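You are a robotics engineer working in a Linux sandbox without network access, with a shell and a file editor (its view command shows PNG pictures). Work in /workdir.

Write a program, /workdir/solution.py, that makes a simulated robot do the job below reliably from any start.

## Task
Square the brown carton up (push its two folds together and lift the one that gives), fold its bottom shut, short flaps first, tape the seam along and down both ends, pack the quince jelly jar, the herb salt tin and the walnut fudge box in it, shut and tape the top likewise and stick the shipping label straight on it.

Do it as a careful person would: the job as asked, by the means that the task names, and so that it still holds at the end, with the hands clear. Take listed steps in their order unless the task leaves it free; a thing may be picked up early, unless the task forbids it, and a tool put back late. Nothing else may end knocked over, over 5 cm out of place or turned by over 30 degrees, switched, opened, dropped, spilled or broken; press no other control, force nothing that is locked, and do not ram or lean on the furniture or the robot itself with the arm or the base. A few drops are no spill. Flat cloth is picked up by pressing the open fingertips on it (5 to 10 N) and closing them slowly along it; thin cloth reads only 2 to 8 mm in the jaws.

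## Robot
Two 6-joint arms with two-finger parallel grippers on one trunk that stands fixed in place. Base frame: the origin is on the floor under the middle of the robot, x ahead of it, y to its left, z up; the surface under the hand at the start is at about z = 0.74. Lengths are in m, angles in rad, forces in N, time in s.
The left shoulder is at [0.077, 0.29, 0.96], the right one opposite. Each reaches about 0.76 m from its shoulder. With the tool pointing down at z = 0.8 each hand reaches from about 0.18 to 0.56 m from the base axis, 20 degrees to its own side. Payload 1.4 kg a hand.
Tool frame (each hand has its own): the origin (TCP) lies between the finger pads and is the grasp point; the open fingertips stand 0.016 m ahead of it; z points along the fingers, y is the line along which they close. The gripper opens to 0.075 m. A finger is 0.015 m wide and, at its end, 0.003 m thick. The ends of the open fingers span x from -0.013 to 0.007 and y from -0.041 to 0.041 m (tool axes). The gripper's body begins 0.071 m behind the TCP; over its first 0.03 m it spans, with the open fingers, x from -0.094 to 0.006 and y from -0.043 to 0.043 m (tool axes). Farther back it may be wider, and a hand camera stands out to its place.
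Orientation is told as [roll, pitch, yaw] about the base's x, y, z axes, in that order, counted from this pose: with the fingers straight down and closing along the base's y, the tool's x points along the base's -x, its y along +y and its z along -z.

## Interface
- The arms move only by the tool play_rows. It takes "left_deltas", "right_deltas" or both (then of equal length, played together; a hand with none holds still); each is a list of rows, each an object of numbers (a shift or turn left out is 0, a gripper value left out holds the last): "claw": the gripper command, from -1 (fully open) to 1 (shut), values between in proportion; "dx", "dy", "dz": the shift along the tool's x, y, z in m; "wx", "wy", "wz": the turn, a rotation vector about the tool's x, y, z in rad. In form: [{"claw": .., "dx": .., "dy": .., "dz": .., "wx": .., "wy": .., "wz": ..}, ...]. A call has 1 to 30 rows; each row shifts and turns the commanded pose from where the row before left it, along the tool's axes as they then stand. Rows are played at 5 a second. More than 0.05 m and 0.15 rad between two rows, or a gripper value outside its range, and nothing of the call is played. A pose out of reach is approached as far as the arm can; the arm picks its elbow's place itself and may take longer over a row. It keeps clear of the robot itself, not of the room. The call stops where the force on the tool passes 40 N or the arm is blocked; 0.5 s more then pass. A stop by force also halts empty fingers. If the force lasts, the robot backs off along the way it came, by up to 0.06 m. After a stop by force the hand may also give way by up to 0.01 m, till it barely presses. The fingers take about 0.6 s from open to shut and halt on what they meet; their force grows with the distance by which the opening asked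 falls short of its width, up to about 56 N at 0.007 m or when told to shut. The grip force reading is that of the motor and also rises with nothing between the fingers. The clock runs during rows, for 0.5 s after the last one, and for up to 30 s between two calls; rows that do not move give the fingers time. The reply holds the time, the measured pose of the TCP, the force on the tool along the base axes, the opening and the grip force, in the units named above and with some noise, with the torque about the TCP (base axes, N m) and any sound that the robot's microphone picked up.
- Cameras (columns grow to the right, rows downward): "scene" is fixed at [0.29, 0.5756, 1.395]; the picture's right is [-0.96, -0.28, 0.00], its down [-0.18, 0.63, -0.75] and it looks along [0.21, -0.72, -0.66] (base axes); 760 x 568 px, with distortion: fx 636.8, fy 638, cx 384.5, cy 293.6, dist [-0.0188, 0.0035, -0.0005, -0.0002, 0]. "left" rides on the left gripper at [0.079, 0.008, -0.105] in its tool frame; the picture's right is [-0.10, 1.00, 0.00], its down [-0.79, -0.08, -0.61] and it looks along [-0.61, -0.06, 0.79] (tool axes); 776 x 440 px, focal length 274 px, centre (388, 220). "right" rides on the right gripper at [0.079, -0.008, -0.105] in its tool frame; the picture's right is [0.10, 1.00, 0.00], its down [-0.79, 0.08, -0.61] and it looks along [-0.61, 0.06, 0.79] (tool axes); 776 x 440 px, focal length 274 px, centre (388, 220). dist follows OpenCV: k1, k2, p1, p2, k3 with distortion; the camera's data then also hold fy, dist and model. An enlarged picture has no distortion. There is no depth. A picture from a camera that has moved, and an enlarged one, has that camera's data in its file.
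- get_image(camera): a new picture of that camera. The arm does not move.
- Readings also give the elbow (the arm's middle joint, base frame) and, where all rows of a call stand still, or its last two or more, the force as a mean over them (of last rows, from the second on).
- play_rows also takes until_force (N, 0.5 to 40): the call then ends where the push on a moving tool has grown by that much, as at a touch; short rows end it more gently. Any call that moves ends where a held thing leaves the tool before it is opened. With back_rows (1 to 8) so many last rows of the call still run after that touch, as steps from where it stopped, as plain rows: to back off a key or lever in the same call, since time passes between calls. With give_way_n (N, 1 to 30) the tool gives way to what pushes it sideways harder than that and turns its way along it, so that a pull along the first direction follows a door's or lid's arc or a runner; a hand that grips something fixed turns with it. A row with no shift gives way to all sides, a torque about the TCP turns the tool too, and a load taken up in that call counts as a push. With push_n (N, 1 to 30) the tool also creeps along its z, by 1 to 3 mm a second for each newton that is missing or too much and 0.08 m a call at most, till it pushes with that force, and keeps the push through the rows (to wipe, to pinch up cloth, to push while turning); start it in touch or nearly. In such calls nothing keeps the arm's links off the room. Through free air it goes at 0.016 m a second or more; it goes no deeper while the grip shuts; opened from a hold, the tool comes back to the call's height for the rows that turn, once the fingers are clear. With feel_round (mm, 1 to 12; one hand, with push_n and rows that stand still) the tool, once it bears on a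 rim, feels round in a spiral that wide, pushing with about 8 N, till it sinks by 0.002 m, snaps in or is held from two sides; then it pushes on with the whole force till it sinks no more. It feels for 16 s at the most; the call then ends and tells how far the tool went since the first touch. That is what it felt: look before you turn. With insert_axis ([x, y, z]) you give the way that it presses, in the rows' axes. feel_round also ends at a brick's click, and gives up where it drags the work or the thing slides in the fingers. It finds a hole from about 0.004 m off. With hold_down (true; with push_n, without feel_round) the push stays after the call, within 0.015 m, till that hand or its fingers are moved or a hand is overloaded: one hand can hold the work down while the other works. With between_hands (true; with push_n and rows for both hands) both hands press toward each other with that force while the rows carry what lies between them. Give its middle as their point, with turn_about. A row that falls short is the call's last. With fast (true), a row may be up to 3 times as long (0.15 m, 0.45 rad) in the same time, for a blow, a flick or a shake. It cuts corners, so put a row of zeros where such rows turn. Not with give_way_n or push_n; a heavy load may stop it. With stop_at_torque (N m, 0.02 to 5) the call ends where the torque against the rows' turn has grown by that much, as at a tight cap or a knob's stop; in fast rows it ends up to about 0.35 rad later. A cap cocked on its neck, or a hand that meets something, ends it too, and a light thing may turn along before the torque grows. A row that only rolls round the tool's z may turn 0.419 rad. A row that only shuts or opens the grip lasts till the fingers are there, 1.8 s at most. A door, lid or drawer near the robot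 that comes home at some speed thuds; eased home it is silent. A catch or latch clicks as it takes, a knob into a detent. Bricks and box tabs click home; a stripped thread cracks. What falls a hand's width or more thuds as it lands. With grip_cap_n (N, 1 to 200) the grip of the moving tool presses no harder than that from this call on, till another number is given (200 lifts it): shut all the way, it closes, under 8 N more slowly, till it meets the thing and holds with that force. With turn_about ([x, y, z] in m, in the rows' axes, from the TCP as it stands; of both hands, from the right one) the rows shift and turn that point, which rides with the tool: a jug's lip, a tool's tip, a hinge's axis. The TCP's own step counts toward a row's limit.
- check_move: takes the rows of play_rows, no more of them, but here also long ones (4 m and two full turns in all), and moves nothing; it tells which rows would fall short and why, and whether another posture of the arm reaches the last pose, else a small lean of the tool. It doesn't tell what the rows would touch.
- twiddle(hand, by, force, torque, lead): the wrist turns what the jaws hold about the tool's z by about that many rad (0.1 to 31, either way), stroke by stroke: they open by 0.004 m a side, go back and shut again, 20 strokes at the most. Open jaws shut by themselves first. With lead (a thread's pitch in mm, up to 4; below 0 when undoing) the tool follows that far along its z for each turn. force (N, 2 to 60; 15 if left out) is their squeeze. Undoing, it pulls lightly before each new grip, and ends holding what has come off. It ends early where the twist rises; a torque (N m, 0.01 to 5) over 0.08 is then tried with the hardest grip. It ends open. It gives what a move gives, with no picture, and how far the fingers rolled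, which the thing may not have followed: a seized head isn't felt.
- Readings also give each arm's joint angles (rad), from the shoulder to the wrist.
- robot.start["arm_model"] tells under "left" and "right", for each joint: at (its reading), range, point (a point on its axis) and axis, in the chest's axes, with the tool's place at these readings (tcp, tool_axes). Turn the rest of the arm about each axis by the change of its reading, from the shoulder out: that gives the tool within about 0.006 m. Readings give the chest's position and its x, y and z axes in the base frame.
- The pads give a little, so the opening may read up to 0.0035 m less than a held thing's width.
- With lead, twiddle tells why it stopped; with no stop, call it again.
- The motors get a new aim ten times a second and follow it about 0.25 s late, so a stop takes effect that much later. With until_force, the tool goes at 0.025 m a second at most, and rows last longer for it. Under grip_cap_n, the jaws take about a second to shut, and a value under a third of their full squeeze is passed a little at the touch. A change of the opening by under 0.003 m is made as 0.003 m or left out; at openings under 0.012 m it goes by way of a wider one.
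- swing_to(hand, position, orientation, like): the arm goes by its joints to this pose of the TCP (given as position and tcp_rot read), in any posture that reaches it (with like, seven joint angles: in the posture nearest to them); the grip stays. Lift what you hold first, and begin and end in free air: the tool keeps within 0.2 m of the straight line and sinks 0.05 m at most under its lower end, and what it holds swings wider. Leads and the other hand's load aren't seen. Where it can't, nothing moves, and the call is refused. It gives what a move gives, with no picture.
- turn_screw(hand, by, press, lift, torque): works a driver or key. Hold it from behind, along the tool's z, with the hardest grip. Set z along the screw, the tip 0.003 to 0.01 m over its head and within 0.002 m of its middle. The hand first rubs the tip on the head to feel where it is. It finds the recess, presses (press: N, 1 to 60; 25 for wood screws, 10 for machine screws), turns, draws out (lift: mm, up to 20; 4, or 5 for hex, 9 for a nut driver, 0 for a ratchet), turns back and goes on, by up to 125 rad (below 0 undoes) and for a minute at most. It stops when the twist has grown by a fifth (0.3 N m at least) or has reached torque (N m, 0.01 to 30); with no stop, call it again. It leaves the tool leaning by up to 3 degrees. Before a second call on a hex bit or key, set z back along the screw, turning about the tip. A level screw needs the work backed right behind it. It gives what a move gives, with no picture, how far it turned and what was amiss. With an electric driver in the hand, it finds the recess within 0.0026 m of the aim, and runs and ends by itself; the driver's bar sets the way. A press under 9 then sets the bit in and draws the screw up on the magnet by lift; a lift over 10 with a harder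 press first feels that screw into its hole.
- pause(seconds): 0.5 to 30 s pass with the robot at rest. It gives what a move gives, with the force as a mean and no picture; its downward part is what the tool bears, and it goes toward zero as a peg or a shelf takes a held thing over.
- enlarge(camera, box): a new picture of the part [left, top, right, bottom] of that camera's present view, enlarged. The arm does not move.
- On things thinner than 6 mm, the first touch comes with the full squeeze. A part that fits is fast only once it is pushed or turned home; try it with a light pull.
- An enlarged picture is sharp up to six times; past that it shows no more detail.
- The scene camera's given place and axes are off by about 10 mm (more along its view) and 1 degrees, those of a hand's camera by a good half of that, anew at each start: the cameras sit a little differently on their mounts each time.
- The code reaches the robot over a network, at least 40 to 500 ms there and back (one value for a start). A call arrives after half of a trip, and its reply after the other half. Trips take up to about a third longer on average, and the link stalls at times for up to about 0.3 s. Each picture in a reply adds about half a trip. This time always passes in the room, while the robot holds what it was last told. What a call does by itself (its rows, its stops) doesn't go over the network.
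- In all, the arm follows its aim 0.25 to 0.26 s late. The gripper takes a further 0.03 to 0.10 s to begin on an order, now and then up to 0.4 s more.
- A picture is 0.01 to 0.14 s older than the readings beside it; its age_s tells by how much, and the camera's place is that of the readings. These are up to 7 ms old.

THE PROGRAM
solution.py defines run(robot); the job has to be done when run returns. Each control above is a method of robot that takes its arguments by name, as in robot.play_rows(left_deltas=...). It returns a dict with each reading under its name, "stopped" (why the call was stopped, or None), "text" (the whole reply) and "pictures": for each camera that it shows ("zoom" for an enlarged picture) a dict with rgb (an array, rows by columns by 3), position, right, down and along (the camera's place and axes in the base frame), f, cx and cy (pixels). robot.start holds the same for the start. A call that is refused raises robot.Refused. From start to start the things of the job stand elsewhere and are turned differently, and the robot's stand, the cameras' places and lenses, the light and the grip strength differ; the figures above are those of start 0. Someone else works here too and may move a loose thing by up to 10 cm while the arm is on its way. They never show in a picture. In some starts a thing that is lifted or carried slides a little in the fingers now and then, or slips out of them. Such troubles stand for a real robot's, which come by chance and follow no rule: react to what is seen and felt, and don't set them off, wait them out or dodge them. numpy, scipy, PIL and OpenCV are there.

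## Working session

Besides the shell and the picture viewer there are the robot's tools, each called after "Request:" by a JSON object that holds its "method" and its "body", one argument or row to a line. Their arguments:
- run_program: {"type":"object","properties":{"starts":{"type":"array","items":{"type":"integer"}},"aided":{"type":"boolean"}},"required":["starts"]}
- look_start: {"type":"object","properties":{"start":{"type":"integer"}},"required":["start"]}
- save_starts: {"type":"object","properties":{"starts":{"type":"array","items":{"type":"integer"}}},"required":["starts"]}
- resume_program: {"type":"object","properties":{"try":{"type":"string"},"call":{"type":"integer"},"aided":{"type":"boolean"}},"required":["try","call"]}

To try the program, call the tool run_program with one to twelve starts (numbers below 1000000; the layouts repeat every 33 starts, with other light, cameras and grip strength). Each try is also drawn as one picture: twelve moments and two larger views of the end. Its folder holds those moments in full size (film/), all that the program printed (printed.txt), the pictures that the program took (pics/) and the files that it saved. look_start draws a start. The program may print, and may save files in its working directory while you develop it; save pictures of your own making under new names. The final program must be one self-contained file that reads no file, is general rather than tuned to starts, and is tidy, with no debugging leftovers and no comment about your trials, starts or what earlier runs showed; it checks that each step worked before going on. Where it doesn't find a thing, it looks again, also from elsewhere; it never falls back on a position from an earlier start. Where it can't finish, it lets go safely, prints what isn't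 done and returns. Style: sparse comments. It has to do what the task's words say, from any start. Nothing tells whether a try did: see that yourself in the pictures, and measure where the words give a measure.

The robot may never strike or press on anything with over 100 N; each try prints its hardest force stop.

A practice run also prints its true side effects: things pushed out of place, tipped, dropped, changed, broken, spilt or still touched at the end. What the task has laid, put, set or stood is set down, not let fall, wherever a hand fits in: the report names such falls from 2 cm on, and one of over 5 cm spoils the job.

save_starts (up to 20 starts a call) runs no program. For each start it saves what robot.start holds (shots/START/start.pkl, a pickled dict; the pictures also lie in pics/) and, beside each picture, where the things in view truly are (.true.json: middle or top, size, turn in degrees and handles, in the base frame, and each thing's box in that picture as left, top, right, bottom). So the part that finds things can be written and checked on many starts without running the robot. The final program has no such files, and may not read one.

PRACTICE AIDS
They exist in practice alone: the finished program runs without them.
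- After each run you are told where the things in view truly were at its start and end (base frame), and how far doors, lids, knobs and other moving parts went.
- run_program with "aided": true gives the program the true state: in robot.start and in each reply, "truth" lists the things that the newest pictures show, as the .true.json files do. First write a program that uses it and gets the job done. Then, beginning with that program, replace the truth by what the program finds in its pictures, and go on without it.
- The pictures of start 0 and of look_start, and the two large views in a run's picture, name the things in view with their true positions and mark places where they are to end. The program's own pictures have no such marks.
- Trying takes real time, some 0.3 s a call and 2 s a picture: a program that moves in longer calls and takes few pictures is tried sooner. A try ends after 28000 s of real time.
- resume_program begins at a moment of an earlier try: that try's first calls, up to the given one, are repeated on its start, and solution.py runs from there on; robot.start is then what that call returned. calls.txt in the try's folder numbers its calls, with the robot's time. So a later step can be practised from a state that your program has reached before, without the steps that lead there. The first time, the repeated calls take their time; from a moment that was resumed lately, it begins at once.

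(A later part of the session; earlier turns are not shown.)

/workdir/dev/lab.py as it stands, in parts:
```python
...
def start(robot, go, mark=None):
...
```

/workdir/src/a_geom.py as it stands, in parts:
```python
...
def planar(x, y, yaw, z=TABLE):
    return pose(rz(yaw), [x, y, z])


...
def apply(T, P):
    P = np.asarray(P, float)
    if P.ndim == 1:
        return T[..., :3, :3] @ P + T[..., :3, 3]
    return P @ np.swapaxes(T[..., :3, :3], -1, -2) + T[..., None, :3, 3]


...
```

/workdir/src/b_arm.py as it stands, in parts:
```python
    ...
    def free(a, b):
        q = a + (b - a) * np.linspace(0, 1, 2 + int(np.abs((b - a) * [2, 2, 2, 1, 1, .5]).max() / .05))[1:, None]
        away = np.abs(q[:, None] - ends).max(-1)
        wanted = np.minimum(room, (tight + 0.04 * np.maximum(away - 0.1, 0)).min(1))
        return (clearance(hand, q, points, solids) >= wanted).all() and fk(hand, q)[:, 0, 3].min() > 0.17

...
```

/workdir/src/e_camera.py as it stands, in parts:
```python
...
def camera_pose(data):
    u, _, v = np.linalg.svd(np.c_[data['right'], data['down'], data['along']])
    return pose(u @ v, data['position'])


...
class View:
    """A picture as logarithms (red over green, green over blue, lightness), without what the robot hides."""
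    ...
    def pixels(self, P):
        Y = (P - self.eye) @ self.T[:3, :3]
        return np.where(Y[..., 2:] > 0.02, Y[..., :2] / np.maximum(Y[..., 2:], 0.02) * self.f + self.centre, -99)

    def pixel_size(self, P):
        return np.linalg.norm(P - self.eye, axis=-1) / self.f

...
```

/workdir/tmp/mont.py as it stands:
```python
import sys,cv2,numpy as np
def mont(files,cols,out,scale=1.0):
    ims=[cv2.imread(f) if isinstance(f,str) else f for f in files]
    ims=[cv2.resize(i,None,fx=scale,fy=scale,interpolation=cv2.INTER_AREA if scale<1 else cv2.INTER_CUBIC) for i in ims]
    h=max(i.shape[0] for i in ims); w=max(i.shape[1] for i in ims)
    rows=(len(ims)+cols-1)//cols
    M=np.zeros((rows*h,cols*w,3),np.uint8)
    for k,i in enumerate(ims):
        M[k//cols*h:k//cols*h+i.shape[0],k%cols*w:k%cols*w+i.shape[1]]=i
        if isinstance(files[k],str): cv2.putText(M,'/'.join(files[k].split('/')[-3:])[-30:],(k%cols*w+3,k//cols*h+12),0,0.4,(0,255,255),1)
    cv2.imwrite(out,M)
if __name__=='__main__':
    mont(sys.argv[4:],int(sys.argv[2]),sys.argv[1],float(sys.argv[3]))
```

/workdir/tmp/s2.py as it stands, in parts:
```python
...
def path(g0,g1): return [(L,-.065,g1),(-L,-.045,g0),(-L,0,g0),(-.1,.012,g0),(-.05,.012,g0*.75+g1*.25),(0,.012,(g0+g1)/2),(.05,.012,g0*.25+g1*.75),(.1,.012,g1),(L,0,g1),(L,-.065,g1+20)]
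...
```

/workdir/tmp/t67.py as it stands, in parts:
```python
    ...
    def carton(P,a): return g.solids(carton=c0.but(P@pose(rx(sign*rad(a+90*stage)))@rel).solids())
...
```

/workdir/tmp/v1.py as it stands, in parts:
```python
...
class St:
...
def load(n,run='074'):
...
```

```bash
cd /workdir; cat src/i_shut.py src/j_pack.py src/k_tape.py src/l_label.py
```

```text
# ---------------------------------------------------------------- shutting an end

def fold_short_flaps(rig, most):
    """Each hand bends a short flap in with the pad of a finger, both at once so that the carton stays put."""
    c, flaps, width = rig.carton, dict(zip(HANDS, SHORTS)), 0.04
    slant, tilt, side = grid(range(-48, 49, 8), range(0, 61, 6), (-1, 1))
    R = rx(-rad(tilt)) @ slanted(slant, side)
    pads = np.c_[0 * side + 0.003, -side * width / 2, 0 * side + 0.014]
    options = pose(R) @ shift(-pads)
    points = hand_points(width)
    points = points[points[:, 2] < -0.012]
    creases = {hand: c.flap(*flaps[hand], 0) for hand in HANDS}
    F = {hand: pose(axes(creases[other_of(hand)][:3, 3] - T[:3, 3], T[:3, 0]), T[:3, 3])
         for hand, T in creases.items()}

    def spot(hand, part, out=0.0, up=0.0):
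        return F[hand] @ shift(rx(rad(most[hand]) * part) @ [0, 0.055 + up, -CARD / 2 - out])

    def bent(part):
        return c.but(flaps={flaps[hand]: rad(most[hand]) * part for hand in HANDS})

    H = {}
    for hand in HANDS * 2:
        other = other_of(hand)
        stages = [(spot(hand, *way), {**rig.solids(carton=bent(way[0]).solids([flaps[hand]])),
                                      **(arm_solids(other, spot(other, *way) @ H[other], width) if H else {})})
                  for way in ((0, .025, .03), (0,), (.3,), (.6,), (.92,))]
        k = select(hand, 'fold a short flap', options, stages, points, abs(slant) * .003 + abs(tilt - 15) * .006, .015)
        H[hand], rig[hand].point = options[k], pads[k]

    def follow(parts, force, step, *off):
        pushes = {hand: F[hand][:3, :3] @ rx(rad(most[hand]) * parts[-1]) @ EZ * force for hand in HANDS}
        rig.move(**{hand: [spot(hand, part, *off) @ H[hand] for part in parts] for hand in HANDS}, step=step,
                 pushes=pushes)

    rig.travel(**{hand: spot(hand, 0, .025, .03) @ H[hand] for hand in HANDS}, jaws=dict.fromkeys(HANDS, width))
    follow([0], 0, .015, .008)
    rig.settle(*HANDS)
    follow([.06], 2.5, .012)
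    for first, last in ((.06, .22), (.22, .5), (.5, .75), (.75, 1)):
        follow(np.linspace(first, last, 5), 3.3, .012)
    rig.call('pause', seconds=4)
    rig.debug('bent')
    follow(np.linspace(1, .47, 8), 0, .02)
    rig.move(**{hand: rig[hand].aim @ shift(-EZ * .03) for hand in HANDS})
    for arm in rig.arms.values():
        arm.point = TIP
    return rig.see_carton(bent(0.58))


def pinch_end(rig, flap, others):
    """The left hand takes an upright long flap by its near end. Returns the hold."""
    c, way = rig.carton, 1 if flap == FRONT else -1
    holds, slant, _ = pinches(way * np.arange(48, 97, 8), -way * np.array([.08, .07]), 0.018)
    stages = [(c.flap(*flap, rad(angle)), {**rig.solids(carton=c.solids([flap, *SHORTS])), **others})
              for angle in (0, 40, 75)] + [(c.flap(*flap, rad(80)), TRUNK, -EZ * 3)]
    H = holds[select('left', 'bend a long flap', holds, stages, hand_points(0.01), abs(abs(slant) - 80) * .002)]
    A = c.flap(*flap) @ H
    rig.travel(left=A @ shift(-EZ * 0.045), jaws={'left': 0.04})
    rig.move(left=A, step=0.015)
    rig.settle('left')
    rig.play({'left': [A] * 4}, {'left': [.02, .01, 0]})
    need(rig['left'].width > 0.0008, 'a long flap is not between the fingers')
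    return H


def bend(rig, flap, H, first, last, down):
    poses = [rig.carton.flap(*flap, rad(angle)) @ H for angle in np.linspace(first, last, 8)]
    rig.move(left=poses, step=0.012, pushes={'left': -EZ * down})


def let_spring(rig, flap, H):
    bend(rig, flap, H, 80, 48, 0)
    rig.play({'left': [rig['left'].aim] * 3}, {'left': 0.025})
    rig.move(left=rig['left'].aim @ shift(-EZ * 0.05), step=0.02)
    return rig.see_carton(rig.carton.but(flaps={flap: rad(45), **dict.fromkeys(SHORTS, rad(87))}))


def bend_long_flaps(rig):
    """Bends the long flaps till they stay half shut; under the first, the right hand holds the short ones down."""
    c = rig.carton
    lid = c.lid()
    tilt, aside = grid(range(10, 41, 5), (.025, .035, .045))
    holds = pose(rx(-rad(tilt)) @ axes(-EZ, EY), np.c_[0 * tilt, aside, 0 * tilt - 0.03]) @ shift(-TIP)
    stages = [(lid @ shift([0, .015, .07]), rig.solids(carton=c.folded(0, -15, 80).solids())),
              *((lid, rig.solids(carton=c.folded(angle, -15).solids(SHORTS))) for angle in (0, 40, 75))]
    hold = lid @ holds[select('right', 'hold the short flaps', holds, stages, hand_points(OPEN), tilt * .002)]
    H = pinch_end(rig, FRONT, arm_solids('right', hold, OPEN))
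    rig.travel(right=raised(hold, 0.02) @ shift(-EZ * 0.05), jaws={'right': OPEN})
    rig.settle('right')
    rig.move(right=[raised(hold, 0.008) @ shift(-EZ * 0.04), hold], step=0.015, pushes={'right': -EZ * 2})
    rig.debug('held')
    bend(rig, FRONT, H, 0, 80, 2)
    rig.debug('rolled')
    rig.move(right=hold @ shift(-EZ * 0.06), pushes={'right': 0 * EZ})
    rig.believe(c.folded(80, 0, 90))
    rig.travel(right=REST['right'])
    let_spring(rig, FRONT, H)
    H = pinch_end(rig, BACK, {})
    rig.press(left=-EZ * 2.5)
    bend(rig, BACK, H, 0, 80, 2.5)
    rig.call('pause', seconds=4)
    rig.debug('rolled')
    return let_spring(rig, BACK, H)


def hold_shut(rig, others):
    """The left hand presses both long flaps down with its open fingertips, and stays clear of the other solids."""
    shut, point = rig.carton.folded(90, 90, 90), np.array([.005, 0, .016])
    lid = shut.lid()
    tilt, along = grid(range(30, 76, 5), (.04, .06, .08))
    holds = pose(ry(rad(tilt)) @ axes(-EZ, EX), along[:, None] * EX) @ shift(-point)
    around = rig.solids(carton=shut.solids([FRONT, BACK, *SHORTS]))
    stages = [(raised(lid, 0.07), rig.solids()), *((lid, {**around, **solids}) for solids in others)]
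    H = lid @ holds[select('left', 'hold the flaps down', holds, stages, hand_points(.03), tilt * .004 + along * 2, .02)]
    rig['left'].point = point
    rig.travel(left=raised(H, 0.08), jaws={'left': OPEN})
    rig.move(left=raised(H, 0.05))
    rig.settle('left')
    angles, radius = rad(np.r_[np.linspace(40, 90, 14), 90, 90]), 0.058
    widths = np.minimum(OPEN, SHORT + CARD - 2 * radius * np.sin(angles) + CARD * np.cos(angles))
    pushes = -EZ * np.interp(np.arange(16), [-1, 3, 8, 15], [0, 5, 8, 11])[:, None]
    rig.play({'left': [raised(H, radius * np.cos(angle)) for angle in angles]}, {'left': widths}, {'left': pushes})
    return rig.see_carton(shut)
# ---------------------------------------------------------------- packing

# For each good: its place on the carton's floor, its lean toward the middle, the tool's pitch, and the grip's place.
STOWAGE = {'box': ((0, -.038), -20, -5, .01), 'jar': ((0, .034), 12, 10, 0), 'tin': ((.067, .03), 12, 5, 0)}
SQUEEZE = {'box': 12, 'jar': 25, 'tin': 20}
WEIGHT = {'box': 1.2, 'jar': 2.2, 'tin': 1.2}
FLOOR = 2 * CARD + 0.0005


def hold_on(name, yaw, pitch, along=0.0):
    """The tool's pose on a good, with the fingertips a little under its top."""
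    R = rz(rad(yaw)) @ ry(rad(pitch)) @ axes(-EZ, EX)
    depth = 0.018 if name == 'box' else 0.023
    return pose(R, rz(rad(yaw)) @ EX * along + EZ * (GOODS[name][2] - depth) - R @ TIP)


def yaws_of(name):
    return (0, 180) if name == 'box' else range(0, 360, 15)


def pick_up(rig, hand, name, plan):
    """Takes a good with the hold that plan(its frame) gives, and returns that hold."""
    arm, width = rig[hand], GOODS[name][1]
    for _ in range(4):
        G = rig.places[name]
        H = plan(G)
        rig.travel(**{hand: raised(G @ H, 0.06)}, jaws={hand: OPEN})
        G, before = rig.see_good(name, hand), G
        if gap(G, before)[0] > 0.02 or gap(G, before)[1] > 0.2:
            continue
        rig.move(**{hand: [raised(G @ H, 0.035), G @ H]}, step=0.02)
        rig.settle(hand)
        rig.grip(hand, 0, grip_cap_n=SQUEEZE[name])
        if abs(arm.width - width) < 0.007:
            H = inv(G) @ arm.now()
            arm.carry(apply(inv(H), good_points(name)), WEIGHT[name], apply(inv(H), EZ * GOODS[name][2] / 2))
            del rig.things[name]
            return H
        rig.grip(hand, OPEN)
        rig.move(**{hand: raised(G @ H, 0.06)})
    raise Failed(f'the {name} could not be gripped')


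def let_go(rig, hand, width):
    rig[hand].carry()
    rig.play({hand: [rig[hand].aim] * 4}, {hand: width}, grip_cap_n=200)


def relay(rig, name, spots):
    """The left hand brings a good to the freest of the spots."""
    yaw, pitch = grid(yaws_of(name), range(-55, 16, 10))
    holds = np.array([hold_on(name, *pair) for pair in zip(yaw, pitch)])
    points, solids = hand_points(OPEN), rig.solids('left', [name])
    spot = max(spots, key=lambda p: min(.05, *(distance(s, np.r_[p, .77]) - GOODS[name][0] / 2 for key, s in
                                               solids.items() if key != 'table')))

    def plan(G):
        stages = [(raised(G, up), solids) for up in (0, .06)]
        return holds[select('left', f'take the {name}', holds, stages, points, np.abs(pitch + 20) * .004)]

    H = pick_up(rig, 'left', name, plan)
    turns = pose(rz(rad(np.arange(0, 360, 10))))
    G = planar(*spot, 0)
    cost = np.abs(ik('left', G @ turns @ H)[0][:, 5]) * 0.1
    G = G @ turns[select('left', f'put the {name} down', turns @ H, [(raised(G, up), solids) for up in (0, .06)],
                         points, cost)]
    rig.move(left=raised(rig['left'].aim, 0.03), step=0.02)
    rig.travel(left=raised(G @ H, 0.03))
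    rig.move(left=raised(G @ H, -0.002), step=0.01)
    let_go(rig, 'left', OPEN)
    rig.move(left=raised(G @ H, 0.06))
    rig.note_good(name, G)


def stow(rig, name):
    """The right hand sets a good down in the carton, leaning so that the hand stays clear of the walls."""
    (x, y), lean, pitch, along = STOWAGE[name]
    holds = np.array([hold_on(name, yaw, pitch, along) for yaw in yaws_of(name)])

    def plan(G):
        stages = [(raised(G, up), rig.solids('right', [name])) for up in (0, .06)]
        cost = np.abs(ik('right', G @ holds)[0][:, 5] - 0.6) * 0.1
        return holds[select('right', f'take the {name}', holds, stages, hand_points(OPEN), cost)]

    pick_up(rig, 'right', name, plan)
    rig.move(right=raised(rig['right'].aim, 0.03), step=0.02)
    lid = rig.see_carton(rig.carton).lid()
    floor = planar(*lid[:2, 3], heading(lid[:3, 0]), TABLE + FLOOR)
    edge = -np.sign(y) * GOODS[name][1] / 2 * EY

    def over(up, part):
        T = floor @ shift(np.array([x, y * part, up]) + edge) @ pose(rx(rad(lean) * part)) @ shift(-edge)
        return within_reach('right', T @ hold_on(name, 0, pitch, along))

    way = [over(*point) for point in ((.205, 0), (.15, 0), (.1, .3), (.06, .75), (.015, 1))]
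    rig.travel(right=way[0])
    rig.move(right=way[1:], step=0.025)
    rig.settle('right')
    rig.move(right=over(-0.002, 1), step=0.008)
    let_go(rig, 'right', GOODS[name][1] + 0.01)
    rig.move(right=[over(0, 1) @ shift(-EZ * 0.03), *way[2:0:-1], over(0.18, 0)], step=0.025)


def pack(rig):
    for name in STOWAGE:
        relay(rig, name, [(.33, -.02), (.33, .02), (.37, .03), (.33, .06), (.4, .06)])
        rig.travel(left=REST['left'])
        stow(rig, name)
        rig.travel(right=REST['right'])
# ---------------------------------------------------------------- taping

# The roller's way: mm along the seam, mm over the lid, the handle's rise in degrees, N along, N up, and rows.
FAR_HALF = [(-135, -62, 84, 0, 0, 4), (-120.5, -62, 84, 1.5, 0, 4), (-120.5, -62, 84, 5.5, 0, 4),
            (-120.5, -62, 84, 5.5, .5, 1), (-120.5, -8, 84, 5.5, .8, 8), (-120.5, -8, 84, 1.5, .5, 3),
            (-118.5, 6, 84, 1.5, .3, 2), (-110, 9, 83, 1.5, -.5, 2), (-110, 8.4, 82, 2.7, -5, 3),
            (-110, 9, 82, 1, -.5, 3), (-97, 13, 80, 1, 0, 3), (-97, 12, 80, .5, -6, 3), (-60, 12, 68, .5, -6, 5)]
NEAR_HALF = [(0, 12, 56, .5, -6, 6), (50, 12, 48, .5, -6, 5), (98, 12, 43, .5, -6, 5), (100, 12, 42, .5, -2, 2),
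             (110, 8.4, 42, 0, -1.5, 2), (110, 8.4, 42, -1.8, -5, 3), (111, 9, 41, 0, -1, 3),
             (121.5, 3, 39, 0, -.3, 2), (120.5, -9, 36, -1, -.3, 2), (120.5, -9, 36, -5.5, -.5, 4),
             (120.5, -30, 31, -5.5, -.8, 4), (120.5, -62, 30, -5.5, -.8, 4)]
CUT = [(120.5, -62, 38, -4.5, -.3, 3), (120.5, -62, 62, -4.5, -.3, 9), (120.5, -62, 62, 0, 0, 3),
       (145, -62, 62, 0, 0, 4)]
GUN_WEIGHT, GUN_CENTRE, HANDLE = 4.5, np.array([.02, 0, .029]), 0.022
BACKHAND = pose(ry(-rad(20)) @ axes(-EZ, EX), [-.045, -.017, .008]) @ shift(-TIP)


def gun_at(along, up, rise):
    """The gun's frame in the lid's."""
    R = ry(-rad(rise)) @ np.array([[-1.0, 0, 0], [0, 0, 1], [0, 1, 0]])
    return pose(R, np.array([along, 0, up]) / 1000) @ shift(-ROLLER)


def take_gun(rig, hold):
    """The right hand takes the tape gun by its handle, and returns the hold as it came out."""
    arm = rig['right']
    for _ in range(4):
        before = rig.places['gun']
        rig.travel(right=raised(before @ hold, 0.07), jaws={'right': 0.055})
        G = rig.see_gun()
        if gap(G, before)[0] > 0.02 or gap(G, before)[1] > 0.2:
            continue
        rig.move(right=[raised(G @ hold, 0.05), G @ hold], step=0.02)
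        rig.settle('right')
        rig.grip('right', 0)
        if abs(arm.width - HANDLE) < 0.005:
            H = inv(G) @ arm.now()
            del rig.things['gun']
            arm.carry(apply(inv(H), GUN), GUN_WEIGHT, apply(inv(H), GUN_CENTRE))
            rig.move(right=raised(G @ H, 0.06), step=0.02)
            return H
        rig.grip('right', 0.055)
        rig.move(right=raised(G @ hold, 0.07))
    raise Failed('the tape gun could not be gripped')


def lay_gun(rig, G, H):
    rig.travel(right=raised(G @ H, 0.04))
    rig.move(right=raised(G @ H, 0.004), step=0.012)
    rig['right'].carry()
    rig['right'].point = TIP
    rig.move(right=G @ H, step=0.005)
    rig.grip('right', 0.055)
    rig.move(right=raised(G @ H, 0.07))
    rig.note_gun(G)


def gun_sweep(rig, lid, H, legs, asked=False):
    """The right arm and the gun as solids at each leg, where they stand or where they are asked to."""
    sweep = []
    for *place, along, up, _ in legs:
        T = lid @ gun_at(*place) @ H
        if asked:
            T = fk('right', rig['right'].asked(T, lid[:3, :3] @ [along, 0, up]))
        sweep.append({**arm_solids('right', T, HANDLE), **gun_solids(T @ inv(H))})
    return sweep


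def roll_on(rig, lid, H, legs):
    cut = rig.trace('right', [(lid @ gun_at(*place) @ H, lid[:3, :3] @ [along, 0, up], rows)
                              for *place, along, up, rows in legs])
    need(not cut, f'the tape gun was stopped ({cut})')


def hold_aside(rig, lid, H):
    """The left hand leaves the seam and holds the carton by the far edge of its lid."""
    arm, P = rig['left'], lid @ shift([.055, -.053, 0])
    late = [NEAR_HALF[k] for k in (1, 4, 10, 11)]
    stages = [(P, {**rig.solids(), **solids}) for solids in gun_sweep(rig, lid, H, [FAR_HALF[-1], *late])]
    stages += [(P, grown(solids, 0.02), -EZ * 15) for solids in gun_sweep(rig, lid, H, [*late, *CUT[1::2]], True)]
    hold, merit = choose('left', stages, lambda R: 0.4 * np.arccos(-R[:, 2, 2]))
    need(merit > 0.1, 'the left hand finds no way to hold the carton')
    rig.press(left=0 * EZ)
    rig.move(left=raised(arm.aim, 0.025))
    arm.point = TIP
    rig.travel(left=raised(P @ hold, 0.025), jaws={'left': 0})
    rig.move(left=P @ hold, step=0.01, pushes={'left': -EZ * 3})
    rig.press(left=-EZ * 15)


def tape(rig):
    """Shuts the long flaps and runs tape up the far wall, along the seam and down the near wall."""
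    stand = rig.places['gun']
    lid = hold_shut(rig, gun_sweep(rig, rig.carton.lid(), BACKHAND, FAR_HALF[::4])).lid()
    rig.debug('shut')
    H = take_gun(rig, BACKHAND)
    rig['right'].point = apply(inv(H), ROLLER)
    rig.travel(right=lid @ gun_at(-150, -60, 80) @ H)
    rig.settle('right')
    rig.press(left=-EZ * 17)
    rig.debug('ready')
    roll_on(rig, lid, H, FAR_HALF)
    rig.debug('half')
    hold_aside(rig, lid, H)
    roll_on(rig, lid, H, NEAR_HALF)
    rig.debug('down')
    roll_on(rig, lid, H, CUT)
    rig.debug('cut')
    rig.press(left=0 * EZ)
    rig.move(left=raised(rig['left'].aim, 0.03))
    rig.travel(left=REST['left'])
    lay_gun(rig, stand, H)
# ---------------------------------------------------------------- the label

def plan_label(rig, L, lid):
    """A pinch on the label's overhanging corner, how the label tips in it on the stand, and its place on the lid."""
    slant, side, roll, turn, first, last = grid(range(15, 76, 15), (-1, 1), (-1, 1), (0, 180), range(0, 31, 5),
                                                (5, 10, 15))
    ahead, up = np.c_[np.cos(rad(slant)), -side * np.sin(rad(slant)), 0 * slant], roll[:, None] * EZ
    tips = np.c_[0 * slant - 0.03, side * 0.02, 0 * slant]
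    holds = pose(np.stack([np.cross(up, ahead), up, ahead], -1), tips) @ shift(-TIP)

    def tipped(pitch, across):
        corner = np.c_[0 * slant + LABEL[0] / 2, -side * across, 0 * slant]
        return shift(corner) @ pose(rotv(np.cross(EZ, ahead) * rad(pitch)[:, None])) @ shift(-corner)

    taken = tipped(first, 0.02)
    places = pose(rz(rad(turn))) @ shift(side[:, None] * EY * 0.037)
    laid = places @ tipped(last, LABEL[1] / 2)
    meeting = pose((taken @ holds)[:, :3, :3], tips) @ shift(-TIP)
    options = np.array([meeting @ shift(-EZ * 0.035), meeting, taken @ holds, laid @ holds])
    points = hand_points(0.01)
    k = select('left', 'place the label', options, [(T, rig.solids()) for T in (L, L, L, lid)],
               points[points[:, 2] < -0.012], first * .012 + last * .015 + abs(slant - 60) * .003, 0.008)
    return holds[k], meeting[k], taken[k], places[k], laid[k]


def stick_label(rig):
    left, lid = rig['left'], rig.carton.lid()
    H, meeting, taken, place, laid = plan_label(rig, rig.places['label'], lid)
    rig.travel(left=rig.places['label'] @ meeting @ shift(-EZ * 0.04), jaws={'left': 0.035})
    L = rig.see_label()
    rig.move(left=L @ meeting, step=0.015)
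    rig.settle('left')
    rig.debug('round')
    parts = np.linspace(0, 1, 7)
    rig.play({'left': [between(L @ meeting, L @ taken @ H, t) for t in parts] + [L @ taken @ H] * 2},
             {'left': 0.024 * (1 - parts)})
    rig.debug('pinched')
    rig.move(left=raised(left.aim, 0.025), step=0.008)
    rig.debug('lifted')
    left.carry(apply(inv(H), shell([-.05, -.032, 0], [.05, .032, 0], .02)))
    rig.travel(left=raised(lid @ laid @ H, 0.03))
    rig.settle('left')
    rig.debug('over')
    rig.mark('over', H=H, place=place, laid=laid)
```

```bash
cd /workdir; cat dev/lab.py; cat solution.py; cat tmp/v1.py; cat tmp/v2.py; cat tmp/dry.sh; cat dev/dry.py
```

```text
"""Development harness: loads src/*.py, adds truth-based looking, marks and prints."""
import os, sys, glob, pickle, time
for _f in sorted(glob.glob('/workdir/src/[a-z]_*.py')): exec(compile(open(_f).read(), _f, 'exec'))
np.set_printoptions(precision=3, suppress=True, linewidth=220)
DRY = bool(os.environ.get('DRY')); deg = np.degrees
def mm(v): return np.round(np.asarray(v)*1000).astype(int)
def true_carton(things):
    """Carton from one picture's truth."""
    t = {x['name'].replace('brown carton ', ''): x for x in things}
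    w = [v['now'] if 'back' not in k else 180-v['now'] for k, v in t.items() if k.endswith('wall')]
    if not w: return None
    c = Carton(np.eye(4), rad(w[0])); P = []; Q = []; A = []; B = []
    for k, v in t.items():
        s = k.split()
        if k == 'brown carton': P.append(EZ*CARD/2); Q.append(v['centre'])
        elif s[-1] == 'wall':
            W, L = c.wall(s[0]); P.append(apply(W, [L/2, 0, -CARD/2])); Q.append(v['centre']); A.append(-EY); B.append(v['axis'])
        elif s[-1] == 'flap':
            F = c.flap(s[0], s[1], 0); P.append(F[:3, 3]); Q.append(v['pivot']); A.append(F[:3, 0]); B.append(v['axis']); c.flaps[s[0], s[1]] = rad(v['now'])
    P, Q = np.array(P), np.array(Q); R = Rotation.align_vectors(np.r_[Q-Q.mean(0), np.array(B)*.07], np.r_[P-P.mean(0), np.array(A)*.07])[0].as_matrix()
    c.frame = pose(R, Q.mean(0)-R@P.mean(0)); return c
def true_solids(t):
    S = {}
    for k, v in t.items():
        if 'size' in v and 'centre' in v and 'carton' not in k:
            T = pose(rz(rad(v['yaw'])), v['centre']); s = np.array(v['size'])/2; n = k.split()[-1]
            if n == 'gun': S[n] = gun_solids(planar(*v['centre'][:2], rad(v['yaw'])))
            else: S[n] = {0: cylinder(T, s[0], -s[2], s[2]) if n in ('jar', 'tin') else box(T, -s, s)}
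    return S
def describe(c):
    R = c.frame[:3, :3]
    return (f"mid={mm(c.middle())} x={R[:,0].round(2)} y={R[:,1].round(2)} wall={deg(c.angle):.1f} " +
            ' '.join(f'{k[0][0]}{k[1][0]}={deg(a):.0f}' for k, a in sorted(c.flaps.items(), key=lambda a: a[0][::-1]) if abs(a) > .03))
_Base = globals().get('Job', Rig)
class Lab(_Base):
    def __init__(s, robot):
        s.n = 0; s.truth = {}; s.newest = []; s.log = []; s.shots = []
        s.take(robot.start); _Base.__init__(s, robot)
    def take(s, r):
        if r.get('truth'):
            s.newest = r['truth']
            for t in r['truth']: s.truth[t['name']] = t
    def call(s, name, **k):
        r = _Base.call(s, name, **k); s.n += 1; s.take(r)
        if 'left_position' in r:
            s.t = r['time']
            extra = [l for l in r['text'].split('\n') if l.strip() and not l.startswith(('time', 'left_', 'right_', 'chest', 'left joints', 'right joints'))]
            if extra: print('  TEXT', s.n, ' / '.join(extra)[:300])
        return r
    def play(s, paths, jaws=None, pushes=None, **o):
        if DRY:
            out = {}
            for h, p in paths.items():
                q = ik(h, np.array(p))[0]; P = np.vstack([hand_points(np.ravel((jaws or {}).get(h, s[h].jaws))[-1]), s[h].load])
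                for k, v in s.solids(None if len(paths) == 2 else h).items():
                    d = clearance(h, q, P, {k: v}).min()
                    if d < .004: out[h[0]+':'+k.replace("carton ", "").replace("'", "")] = int(d*1000)
            if len(paths) == 2 and not s.apart(paths): out['arms'] = 0
            if out: print('  CLOSE', s.n+1, out)
        return _Base.play(s, paths, jaws, pushes, **o)
    def cheat_cal(s, path='/workdir/dev/cal3.pkl'):
        x = pickle.load(open(path, 'rb'))
        for h, k in (('left', 0), ('right', 12)):
            s[h].offsets = x[k:k+6]; s[h].mount = pose(rotv(x[k+9:k+12]), x[k+6:k+9]); s[h].sync()
    def believe(s, c): s.carton = c; s.things['carton'] = c.solids()
    def peek(s, tag='', expect=None, cam='scene', hands=HANDS, frame=None):
        if expect is not None: s.believe(expect)
        if not DRY:
            s.call('get_image', camera=cam); c = true_carton(s.newest)
            if c is not None: s.believe(s.carton.but(c.frame, c.angle, c.flaps))
        F = s.carton.frame if frame is None else frame
        print(f'[{s.n} {getattr(s,"t",0):.0f}s] {tag}', describe(s.carton), *[f"{h[0]}:{mm(apply(inv(F)@s[h].now(),s[h].point))} e={mm(F[:3,:3].T@(apply(s[h].now(),s[h].point)-apply(s[h].aim,s[h].point)))}" for h in hands])
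        return s.carton
    def check(s, ok, what):
        if not DRY: need(ok, what)
    def mark(s, name, **keep):
        s.keep = {**getattr(s, 'keep', {}), **keep}
        pickle.dump({k: v for k, v in s.__dict__.items() if k not in ('robot', 'log', 'shots')}, open(f'mark_{name}.pkl', 'wb')); print('MARK', name, 'call', s.n)
def start(robot, go, mark=None):
    if mark:
        g = Lab.__new__(Lab); g.__dict__.update(pickle.load(open(mark, 'rb'))); g.robot = robot; g.log = []; g.shots = []
        if DRY: robot.T = {h: g[h].command for h in HANDS}; robot.w = {h: g[h].width for h in HANDS}
    else: g = Lab(robot)
    try: go(g)
    except Failed as e:
        print('FAILED', e)
        if DRY: raise
def at(T, p): return T@shift(p)
def off(R, z):
    """Angle of each rotation's z axis from a direction."""
    return np.arccos(np.clip(R[..., 2]@unit(z), -1, 1))
def told(tag, H, m, F=np.eye(4)): print(f'  {tag}: merit {m:.2f} z={(F@H)[:3,2].round(2)} x={(F@H)[:3,0].round(2)}'); return H
def why(hand, H, stages, P, grace=0.):
    for F, S, *f in stages:
        q, m = ik(hand, F@H); q = leaning(hand, q, f[0]) if f else q; d = {k: clearance(hand, q[None], P, {k: v}, grace)[0] for k, v in S.items()}; k = min(d, key=d.get)
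        print(f'     p={mm((F@H)[:3,3])} z={(F@H)[:3,2].round(2)} q={q.round(2)} m={m:.2f} {k} {d[k]*1000:.0f}')
def canon(c, packed=None):
    """True carton relabelled so that its upper end is 'bottom' and x points to the left."""
    if abs(c.frame[2,1])<.7: return c
    M=c.middle(); R=c.frame[:3,:3]; fl=dict(c.flaps); ang=c.angle; sw={'front':'back','back':'front','left':'right','right':'left','top':'bottom','bottom':'top'}
    if R[2,1]>0: R=R@rx(np.pi); ang=np.pi-ang; fl={(sw[n] if n in('front','back') else n,sw[e]):a for (n,e),a in fl.items()}
    if R[1,0]<0: R=R@ry(np.pi); fl={(sw[n],e):a for (n,e),a in fl.items()}
    n=Carton(pose(R),ang,fl); return n.but(shift(M-n.middle())@n.frame)
def _see_carton(s, expect, *a, **k):
    s.believe(expect)
    if not DRY:
        for cam in ('scene','right','left'):
            s.call('get_image', camera=cam); c=true_carton(s.newest)
            if c is not None: c=canon(c); s.believe(expect.but(c.frame,c.angle,c.flaps)); break
    print(f'[{s.n} {getattr(s,"t",0):.0f}s]', sys._getframe(1).f_code.co_name, describe(s.carton)); return s.carton
def _note_good(s, name, G): s.places[name]=G; s.things[name]=good_solids(name,G)
def _see_good(s, name, hand):
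    if not DRY:
        s.call('get_image', camera=hand)
        for t in s.newest:
            if t['name'].split()[-1]==name:
                G=planar(*t['centre'][:2],rad(t['yaw'])); y0=heading(s.places[name][:3,0]); y=y0+wrap(rad(t['yaw'])-y0,np.pi)*(name=='box')
                print('   good',name,t['centre'],t['yaw'],t['tilt'],'off',mm(G[:2,3]-s.places[name][:2,3])); s.note_good(name,planar(*t['centre'][:2],y))
    return s.places[name]
Lab.see_carton=_see_carton; Lab.note_good=_note_good; Lab.see_good=_see_good
_best_of=best_of
def best_of(hand, options, *a, **k):
    i,m=_best_of(hand,options,*a,**k); f=sys._getframe(1)
    if f.f_code.co_name=='select' or (f.f_code.co_name=='choose' and f.f_locals['spread'] is None):
        T=a[0][0][0]@(options[i] if np.ndim(options)==3 else options[0,i]); print(f"  {hand[0]} {f.f_locals.get('what',sys._getframe(2).f_code.co_name)}: m={m:.2f} k={i} z={T[:3,2].round(2)} x={T[:3,0].round(1)}")
        if m<.3 and np.ndim(options)==3: why(hand,options[i],a[0],a[1])
    return i,m
_play=Lab.play
def _dry_play(s, paths, jaws=None, pushes=None, **o):
    r=_play(s,paths,jaws,pushes,**o)
    if DRY:
        for h,w in (jaws or {}).items():
            if np.ravel(w)[-1]==0:
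                f=sys._getframe(1); W=.002
                while f:
                    if f.f_code.co_name=='pick_up': W=GOODS[f.f_locals['name']][1]
                    if 'gun' in f.f_code.co_name: W=.022
                    f=f.f_back
                s[h].width=s.robot.w[h]=W
    elif r: print('  CUT',s.n,r)
    return r
Lab.play=_dry_play
def _debug(s, tag):
    if not DRY:
        s.call('get_image', camera='scene'); c=true_carton(s.newest)
        c=s.carton if c is None else canon(c)
    else: c=s.carton
    F=c.lid() if abs(c.frame[2,1])>.7 else c.frame
    print(f'[{s.n} {getattr(s,"t",0):.0f}s] ({tag})', describe(c), *[f"{h[0]}:{mm(apply(inv(F)@s[h].now(),s[h].point))} e={mm(F[:3,:3].T@(apply(s[h].now(),s[h].point)-apply(s[h].aim,s[h].point)))}" for h in HANDS])
def _note_gun(s,G): s.places['gun']=G; s.things['gun']=gun_solids(G)
def _see_gun(s):
    if not DRY:
        s.call('get_image',camera='right')
        for t in s.newest:
            if t['name']=='red tape gun': G=planar(*t['centre'][:2],rad(t['yaw'])); print('   gun',t['centre'],t['yaw'],'off',mm(G[:2,3]-s.places['gun'][:2,3])); s.note_gun(G)
    return s.places['gun']
Lab.debug=_debug; Lab.note_gun=_note_gun; Lab.see_gun=_see_gun
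def lenses(g,n=3):
    st=pickle.load(open(f'/workdir/shots/{n}/start.pkl','rb'))
    for h in HANDS: g[h].lens=inv(Arm(h,st).read)@camera_pose(st['pictures'][h])
def closeup(g,h,target,d,dist,size,spread=24):
    g.travel(**{h:view_pose(g,h,target,d,dist,spread)},jaws={h:OPEN}); C=g[h].now()@g[h].mount@g[h].lens; Y=apply(inv(C),target); u=Y[:2]/Y[2]*274+[388,220]; w=size/Y[2]*137
    u=np.clip(u,[w,w*.75],[776-w,440-w*.75]); g.call('enlarge',camera=h,box=[int(v) for v in (u[0]-w,u[1]-w*.75,u[0]+w,u[1]+w*.75)])
def _note_label(s,L): s.places['label']=L; s.things['stand']=stand_solids(L)
def _see_label(s):
    if not DRY:
        s.call('get_image',camera='left')
        for t in s.newest:
            if t['name']=='shipping label': s.note_label(planar(*t['centre'][:2],rad(t['yaw']+90),.815))
    return s.places['label']
Lab.note_label=_note_label; Lab.see_label=_see_label
import sys; sys.path.insert(0,'/workdir/dev')
from lab import *
def run(robot): start(robot,go)
def go(g):
    for h in HANDS: print(h,mm(ASIDE[h][:3,3]),mm(REST[h][:3,3]),mm(fk(h,np.array([.5,-.1,1.7,1.1,1.57,0]))[:3,3]))
    V,A=look_around(g)
    print(A.round(2)) if DRY else 0
    for v in V: v.colour=None
    pickle.dump((V,A,g.truth,{h:g[h].lens for h in HANDS},g.scene),open('survey.pkl','wb'))
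import sys; sys.path.insert(0,'/workdir/dev')
from lab import *
import lab
class St:
    def __init__(s,n): s.start=pickle.load(open(f'/workdir/shots/{n%33}/start.pkl','rb'))
def load(n,run='074'):
    V,A,T,lens,scene=pickle.load(open(f'/workdir/runs/{run}_start{n}/survey.pkl','rb')); g=Rig(St(n))
    W=[]
    for v,q in zip(V,[*A,None]):
        for h in HANDS: g[h].read=fk(h,q) if h==v.camera else ASIDE[h]
        W.append(View(v.camera,dict(rgb=v.rgb,f=v.f,cx=v.centre[0]+.5,cy=v.centre[1]+.5),v.T,g.blockers(v.eye,.015 if q is None else .004)))
    if run=='074':
        B=A.copy()
        for k,h in enumerate(np.repeat(HANDS,10)): g[h].lag=np.sign(A[k]-(A[k-1] if k%10 else ik(h,ASIDE[h])[0])); B[k]=A[k]-g[h].slack(A[k],0*EZ)
        A=B
    return g,W,A,T
def tcp_err(g,ref):
    for k,h,p in ((0,'left',[.36,-.15,.76]),(12,'right',[.445,-.42,.76]),(0,'left',[.42,-.1,.93]),(12,'right',[.45,-.2,.93])):
        q=ik(h,within_reach(h,pose(rz(-.5*(h=='left'))@ry(-.3)@DOWN,p)))[0]; yield mm(fk(h,q+g[h].offsets)[:3,3]-fk(h,q+ref[k:k+6])[:3,3])
if __name__=='__main__':
  lab.VERB=len(sys.argv)>1
  for n in map(int,sys.argv[1:] or (3,24,23,10)):
    g,V,A,T=load(n); t=time.time(); x,a,b=calibrate(g,V,A); c=T['brown carton']
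    print(n,f'{time.time()-t:.0f}s',len(a),len(b),np.median(abs(a)).round(2),np.median(abs(b)).round(2),'carton err',((x[36:38]-c['centre'][:2])*1000).round(1),deg(wrap(x[38]-rad(c['yaw']))).round(2))
    for k in (0,12): print('   ',deg(x[k:k+6]).round(2),(x[k+6:k+9]*1000).round(1),deg(x[k+9:k+12]).round(2))
    print('   ',(x[24:27]*1000).round(1),deg(x[27:30]).round(2),'trunk',(x[30:36]*1000).round(1))
    for v in V: v.colour=None
    pickle.dump((V,x),open(f'/workdir/tmp/cal_{n}.pkl','wb'))
import sys; sys.path.insert(0,'/workdir/tmp')
from v1 import *
from mont import mont
def draw(v,solids,tint,reach=.004,im=None):
    im=np.ascontiguousarray(v.rgb[...,::-1]).copy() if im is None else im
    im[~v.free]=im[~v.free]//2+np.array([60,0,0],np.uint8)
    P,side,_,off=v.edges(list(solids.values()),tint,reach)
    for p,o in zip(v.pixels(P),off):
        cv2.circle(im,(int(p[0]*8),int(p[1]*8)),10,(0,0,255) if np.isnan(o) else (0,255,0) if abs(o)<.0012 else (0,255,255),-1,cv2.LINE_AA,3)
    return im,off
if __name__=='__main__':
    n=int(sys.argv[1]); g,V,A,T=load(n); W,x=pickle.load(open(f'/workdir/tmp/cal_{n}.pkl','rb')); ims=[]
    for v,w in zip(V,W):
        v.T=w.T; im,off=draw(v,flat_carton(x[36:]),TINTS['flat']); ims.append(im); print(v.camera,len(off),np.isfinite(off).sum(),(np.nanmedian(off)*1000).round(2),(np.nanmedian(abs(off))*1000).round(2))
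    mont(ims[:20],4,'/workdir/tmp/m.png',.5)
#!/bin/bash
cd /workdir; timeout 550 python3 dev/dry.py ${1:-3} 2>&1 | cut -c1-${3:-250} | tail -${2:-60}
"""dry run: python3 dev/dry.py START  (kinematic dummy, blank pictures)"""
import sys,os,json,pickle,runpy; sys.path.insert(0,'/workdir/dev')
from kin import *
class Dummy:
    class Refused(Exception): pass
    def __init__(s,n):
        s.start=pickle.load(open(f'/workdir/shots/{n}/start.pkl','rb')); T={}
        for c in ['scene','left','right']:
            for t in json.load(open(f'/workdir/shots/{n}/pics/000_{c}.true.json'))['things']: T[t['name']]=t
        s.start['truth']=list(T.values()); s.n=n
        s.T={h:pose(rpy(s.start[h+'_tcp_rot']),s.start[h+'_position']) for h in SIDE}; s.t=0; s.w={h:.075 for h in SIDE}
        s.X={}
        for h in SIDE:
            p=s.start['pictures'][h]; s.X[h]=inv(s.T[h])@pose(np.c_[p['right'],p['down'],p['along']],p['position'])
    def reply(s):
        r=dict(stopped=None,text='',time=round(s.t,1),pictures={})
        for h in SIDE:
            r[h+'_position']=list(s.T[h][:3,3]); r[h+'_tcp_rot']=list(Rotation.from_matrix(s.T[h][:3,:3]@DOWN).as_euler('xyz'))
            r[h+'_force']=[0,0,0]; r[h+'_moment']=[0,0,0]; r[h+'_width']=s.w[h]; r[h+'_grip_force']=0
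        return r
    def play_rows(s,left_deltas=None,right_deltas=None,**k):
        for h,rows in (('left',left_deltas),('right',right_deltas)):
            for r in rows or []:
                v=np.array([r.get(k,0) for k in ('dx','dy','dz','wx','wy','wz')]); s.T[h]=s.T[h]@pose(rotv(v[3:]),v[:3])
                if 'claw' in r: s.w[h]=round((1-r['claw'])*.0375,4)
        s.t+=.7+.2*len(left_deltas or right_deltas); return s.reply()
    def swing_to(s,hand,position,orientation): s.T[hand]=pose(rpy(orientation),position); s.t+=2; return s.reply()
    def check_move(s,**k): return dict(text='',stopped=None)
    def pause(s,seconds): s.t+=seconds; return s.reply()
    def get_image(s,camera):
        p=dict(s.start['pictures'][camera])
        if camera in SIDE:
            C=s.T[camera]@s.X[camera]; p.update(position=C[:3,3],right=C[:3,0],down=C[:3,1],along=C[:3,2])
        return dict(stopped=None,pictures={camera:p})
    def enlarge(s,camera,box): return dict(stopped=None,pictures={'zoom':s.get_image(camera)['pictures'][camera]})
if __name__=='__main__':
    os.makedirs('/tmp/dry',exist_ok=True); os.chdir('/tmp/dry'); os.environ['DRY']='1'
    d=Dummy(int(sys.argv[1])); runpy.run_path('/workdir/solution.py')['run'](d); print('dry ok',d.t)
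```

```bash
cd /workdir
python - <<'E'
import sys; sys.path.insert(0,'/workdir/tmp')
from v1 import *
from mont import mont
g,V,A,T=load(3); W,x=pickle.load(open('/workdir/tmp/cal_3.pkl','rb'))
for k,t in T.items():
    if 'carton' not in k: print(k,{a:b for a,b in t.items() if a not in('name','box')})
ims=[]
for name,size in (('quince jelly jar',.06),('herb salt tin',.06),('walnut fudge box',.08),('shipping label',.1),('red tape gun',.18)):
    P=np.array(T[name]['centre']); best=[]
    for v,w in zip(V,W):
        v.T=w.T; p=v.pixels(P); h=int(size/v.pixel_size(P))
        if h<p[0]<v.rgb.shape[1]-h and h*.6<p[1]<v.rgb.shape[0]-h*.6 and v.free[int(p[1]),int(p[0])]: best.append((h,v,p))
    best.sort(key=lambda b:-b[0]); print(name,len(best))
    for h,v,p in (best*5)[:5]:
        im=cv2.getRectSubPix(np.ascontiguousarray(v.rgb[...,::-1]),(2*h,int(1.6*h)),tuple(map(float,p))); ims.append(cv2.resize(im,(280,224),interpolation=cv2.INTER_CUBIC))
mont(ims,5,'/workdir/tmp/m.png',1)
E
```

```text
quince jelly jar {'centre': [0.446, 0.01, 0.777], 'size': [0.054, 0.054, 0.075], 'yaw': -90.0, 'tilt': 0, 'foot_top_z': [0.74, 0.815]}
herb salt tin {'centre': [0.446, 0.11, 0.77], 'size': [0.052, 0.052, 0.06], 'yaw': -90.0, 'tilt': 0, 'foot_top_z': [0.74, 0.8]}
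walnut fudge box {'centre': [0.317, 0.093, 0.758], 'size': [0.11, 0.05, 0.036], 'yaw': 64.0, 'tilt': 0, 'foot_top_z': [0.74, 0.776]}
shipping label {'centre': [0.559, 0.05, 0.815], 'size': [0.064, 0.1, 0.0], 'yaw': -90.0, 'tilt': 0, 'foot_top_z': [0.814, 0.816]}
label stand {'centre': [0.589, 0.05, 0.777], 'size': [0.09, 0.105, 0.075], 'yaw': -90.0, 'tilt': 0, 'foot_top_z': [0.74, 0.815]}
red tape gun {'centre': [0.464, -0.54, 0.769], 'size': [0.307, 0.125, 0.058], 'yaw': 0.0, 'tilt': 0, 'foot_top_z': [0.74, 0.798], 'handles': [[0.371, -0.557, 0.769]]}
quince jelly jar 16
herb salt tin 11
walnut fudge box 7
shipping label 7
red tape gun 6
```

View /workdir/tmp/m.png

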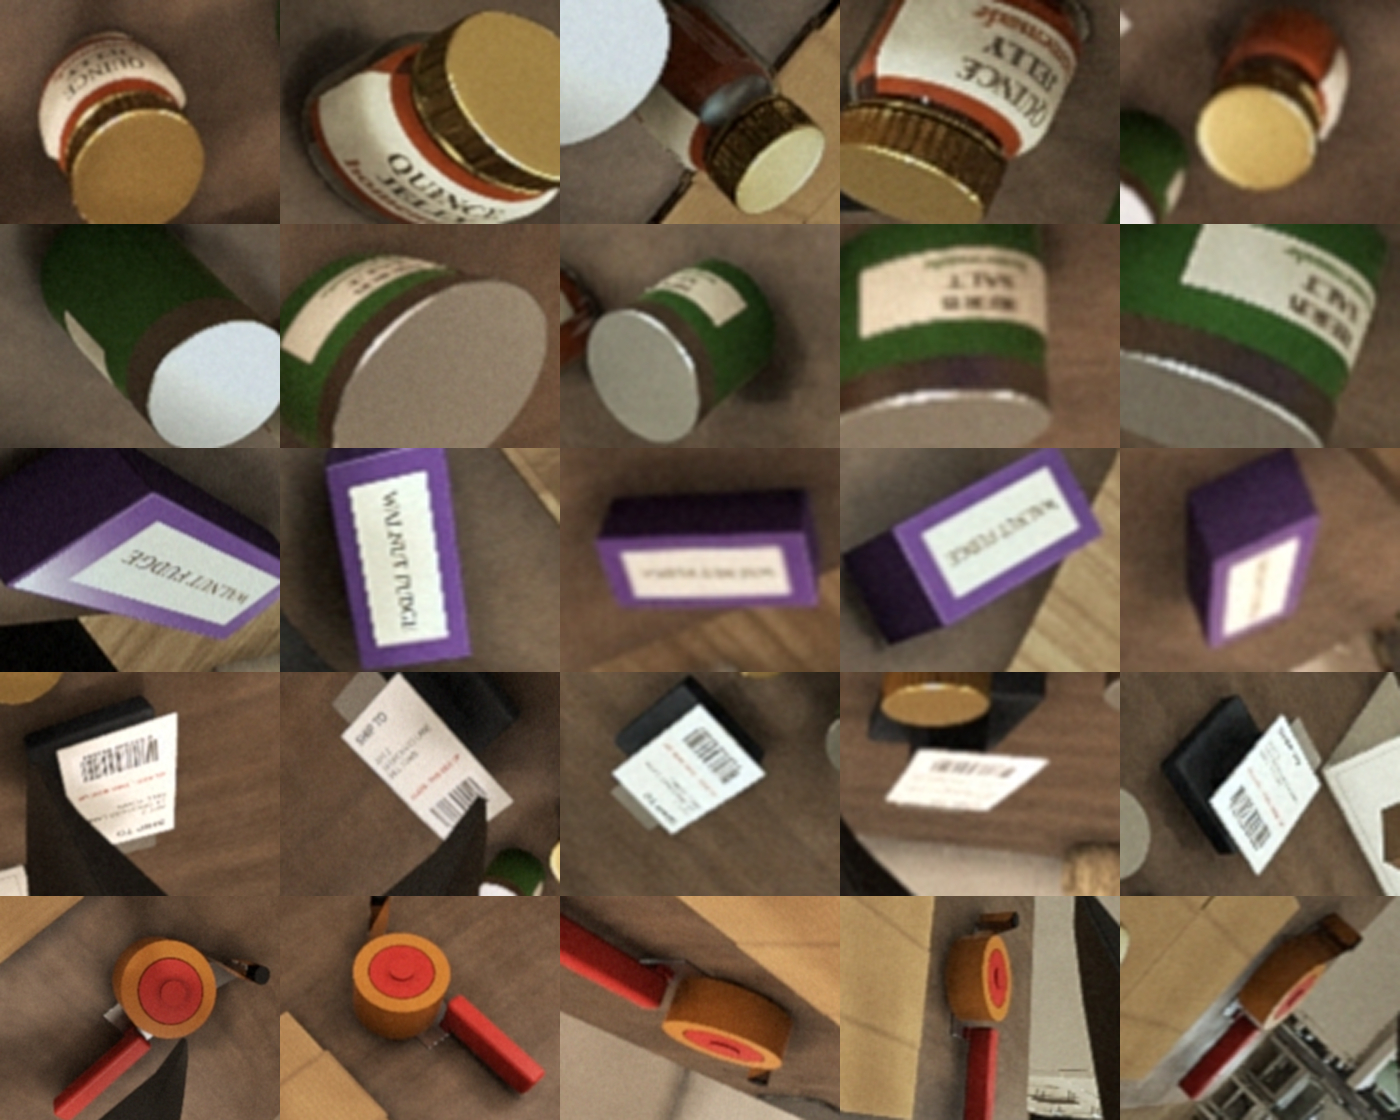

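```bash
cd /workdir; cat > tmp/t1.py <<'E'
import sys; sys.path.insert(0,'/workdir/tmp')
from v1 import *
from mont import mont
ims=[];S=.005
X,Y=np.meshgrid(np.arange(.85,.1,-S),np.arange(.45,-.9,-S),indexing='ij'); P=np.stack([X,Y,0*X+.74],-1)
def px(p): return (int((.45-p[1])/S),int((.85-p[0])/S))
for n in range(33):
    d=St(n).start['pictures']['scene']; v=View('scene',d,camera_pose(d),[]); u=v.pixels(P).astype(np.float32)
    im=cv2.remap(np.ascontiguousarray(d['rgb'][...,::-1]),u[...,0],u[...,1],cv2.INTER_LINEAR); im=np.clip(im*(120/np.median(im[im>0]))**.8,0,255).astype(np.uint8)
    cv2.polylines(im,[np.array([px(apply(planar(*SPOT[False]),[a*.105,b*.0725,0])) for a,b in((1,1),(1,-1),(-1,-1),(-1,1))])],True,(255,0,0),1)
    cv2.polylines(im,[np.array([px(apply(planar(.348,-.669,rad(27)),[a*.153,b*.06,0])) for a,b in((1,1),(1,-1),(-1,-1),(-1,1))])],True,(0,255,0),1)
    cv2.circle(im,px((.33,0)),3,(0,0,255),-1); cv2.putText(im,str(n),(2,14),0,.5,(0,255,255),1); ims.append(im)
mont(ims,6,'/workdir/tmp/m.png',1)
E
python tmp/t1.py
```

```text
(no output)
```

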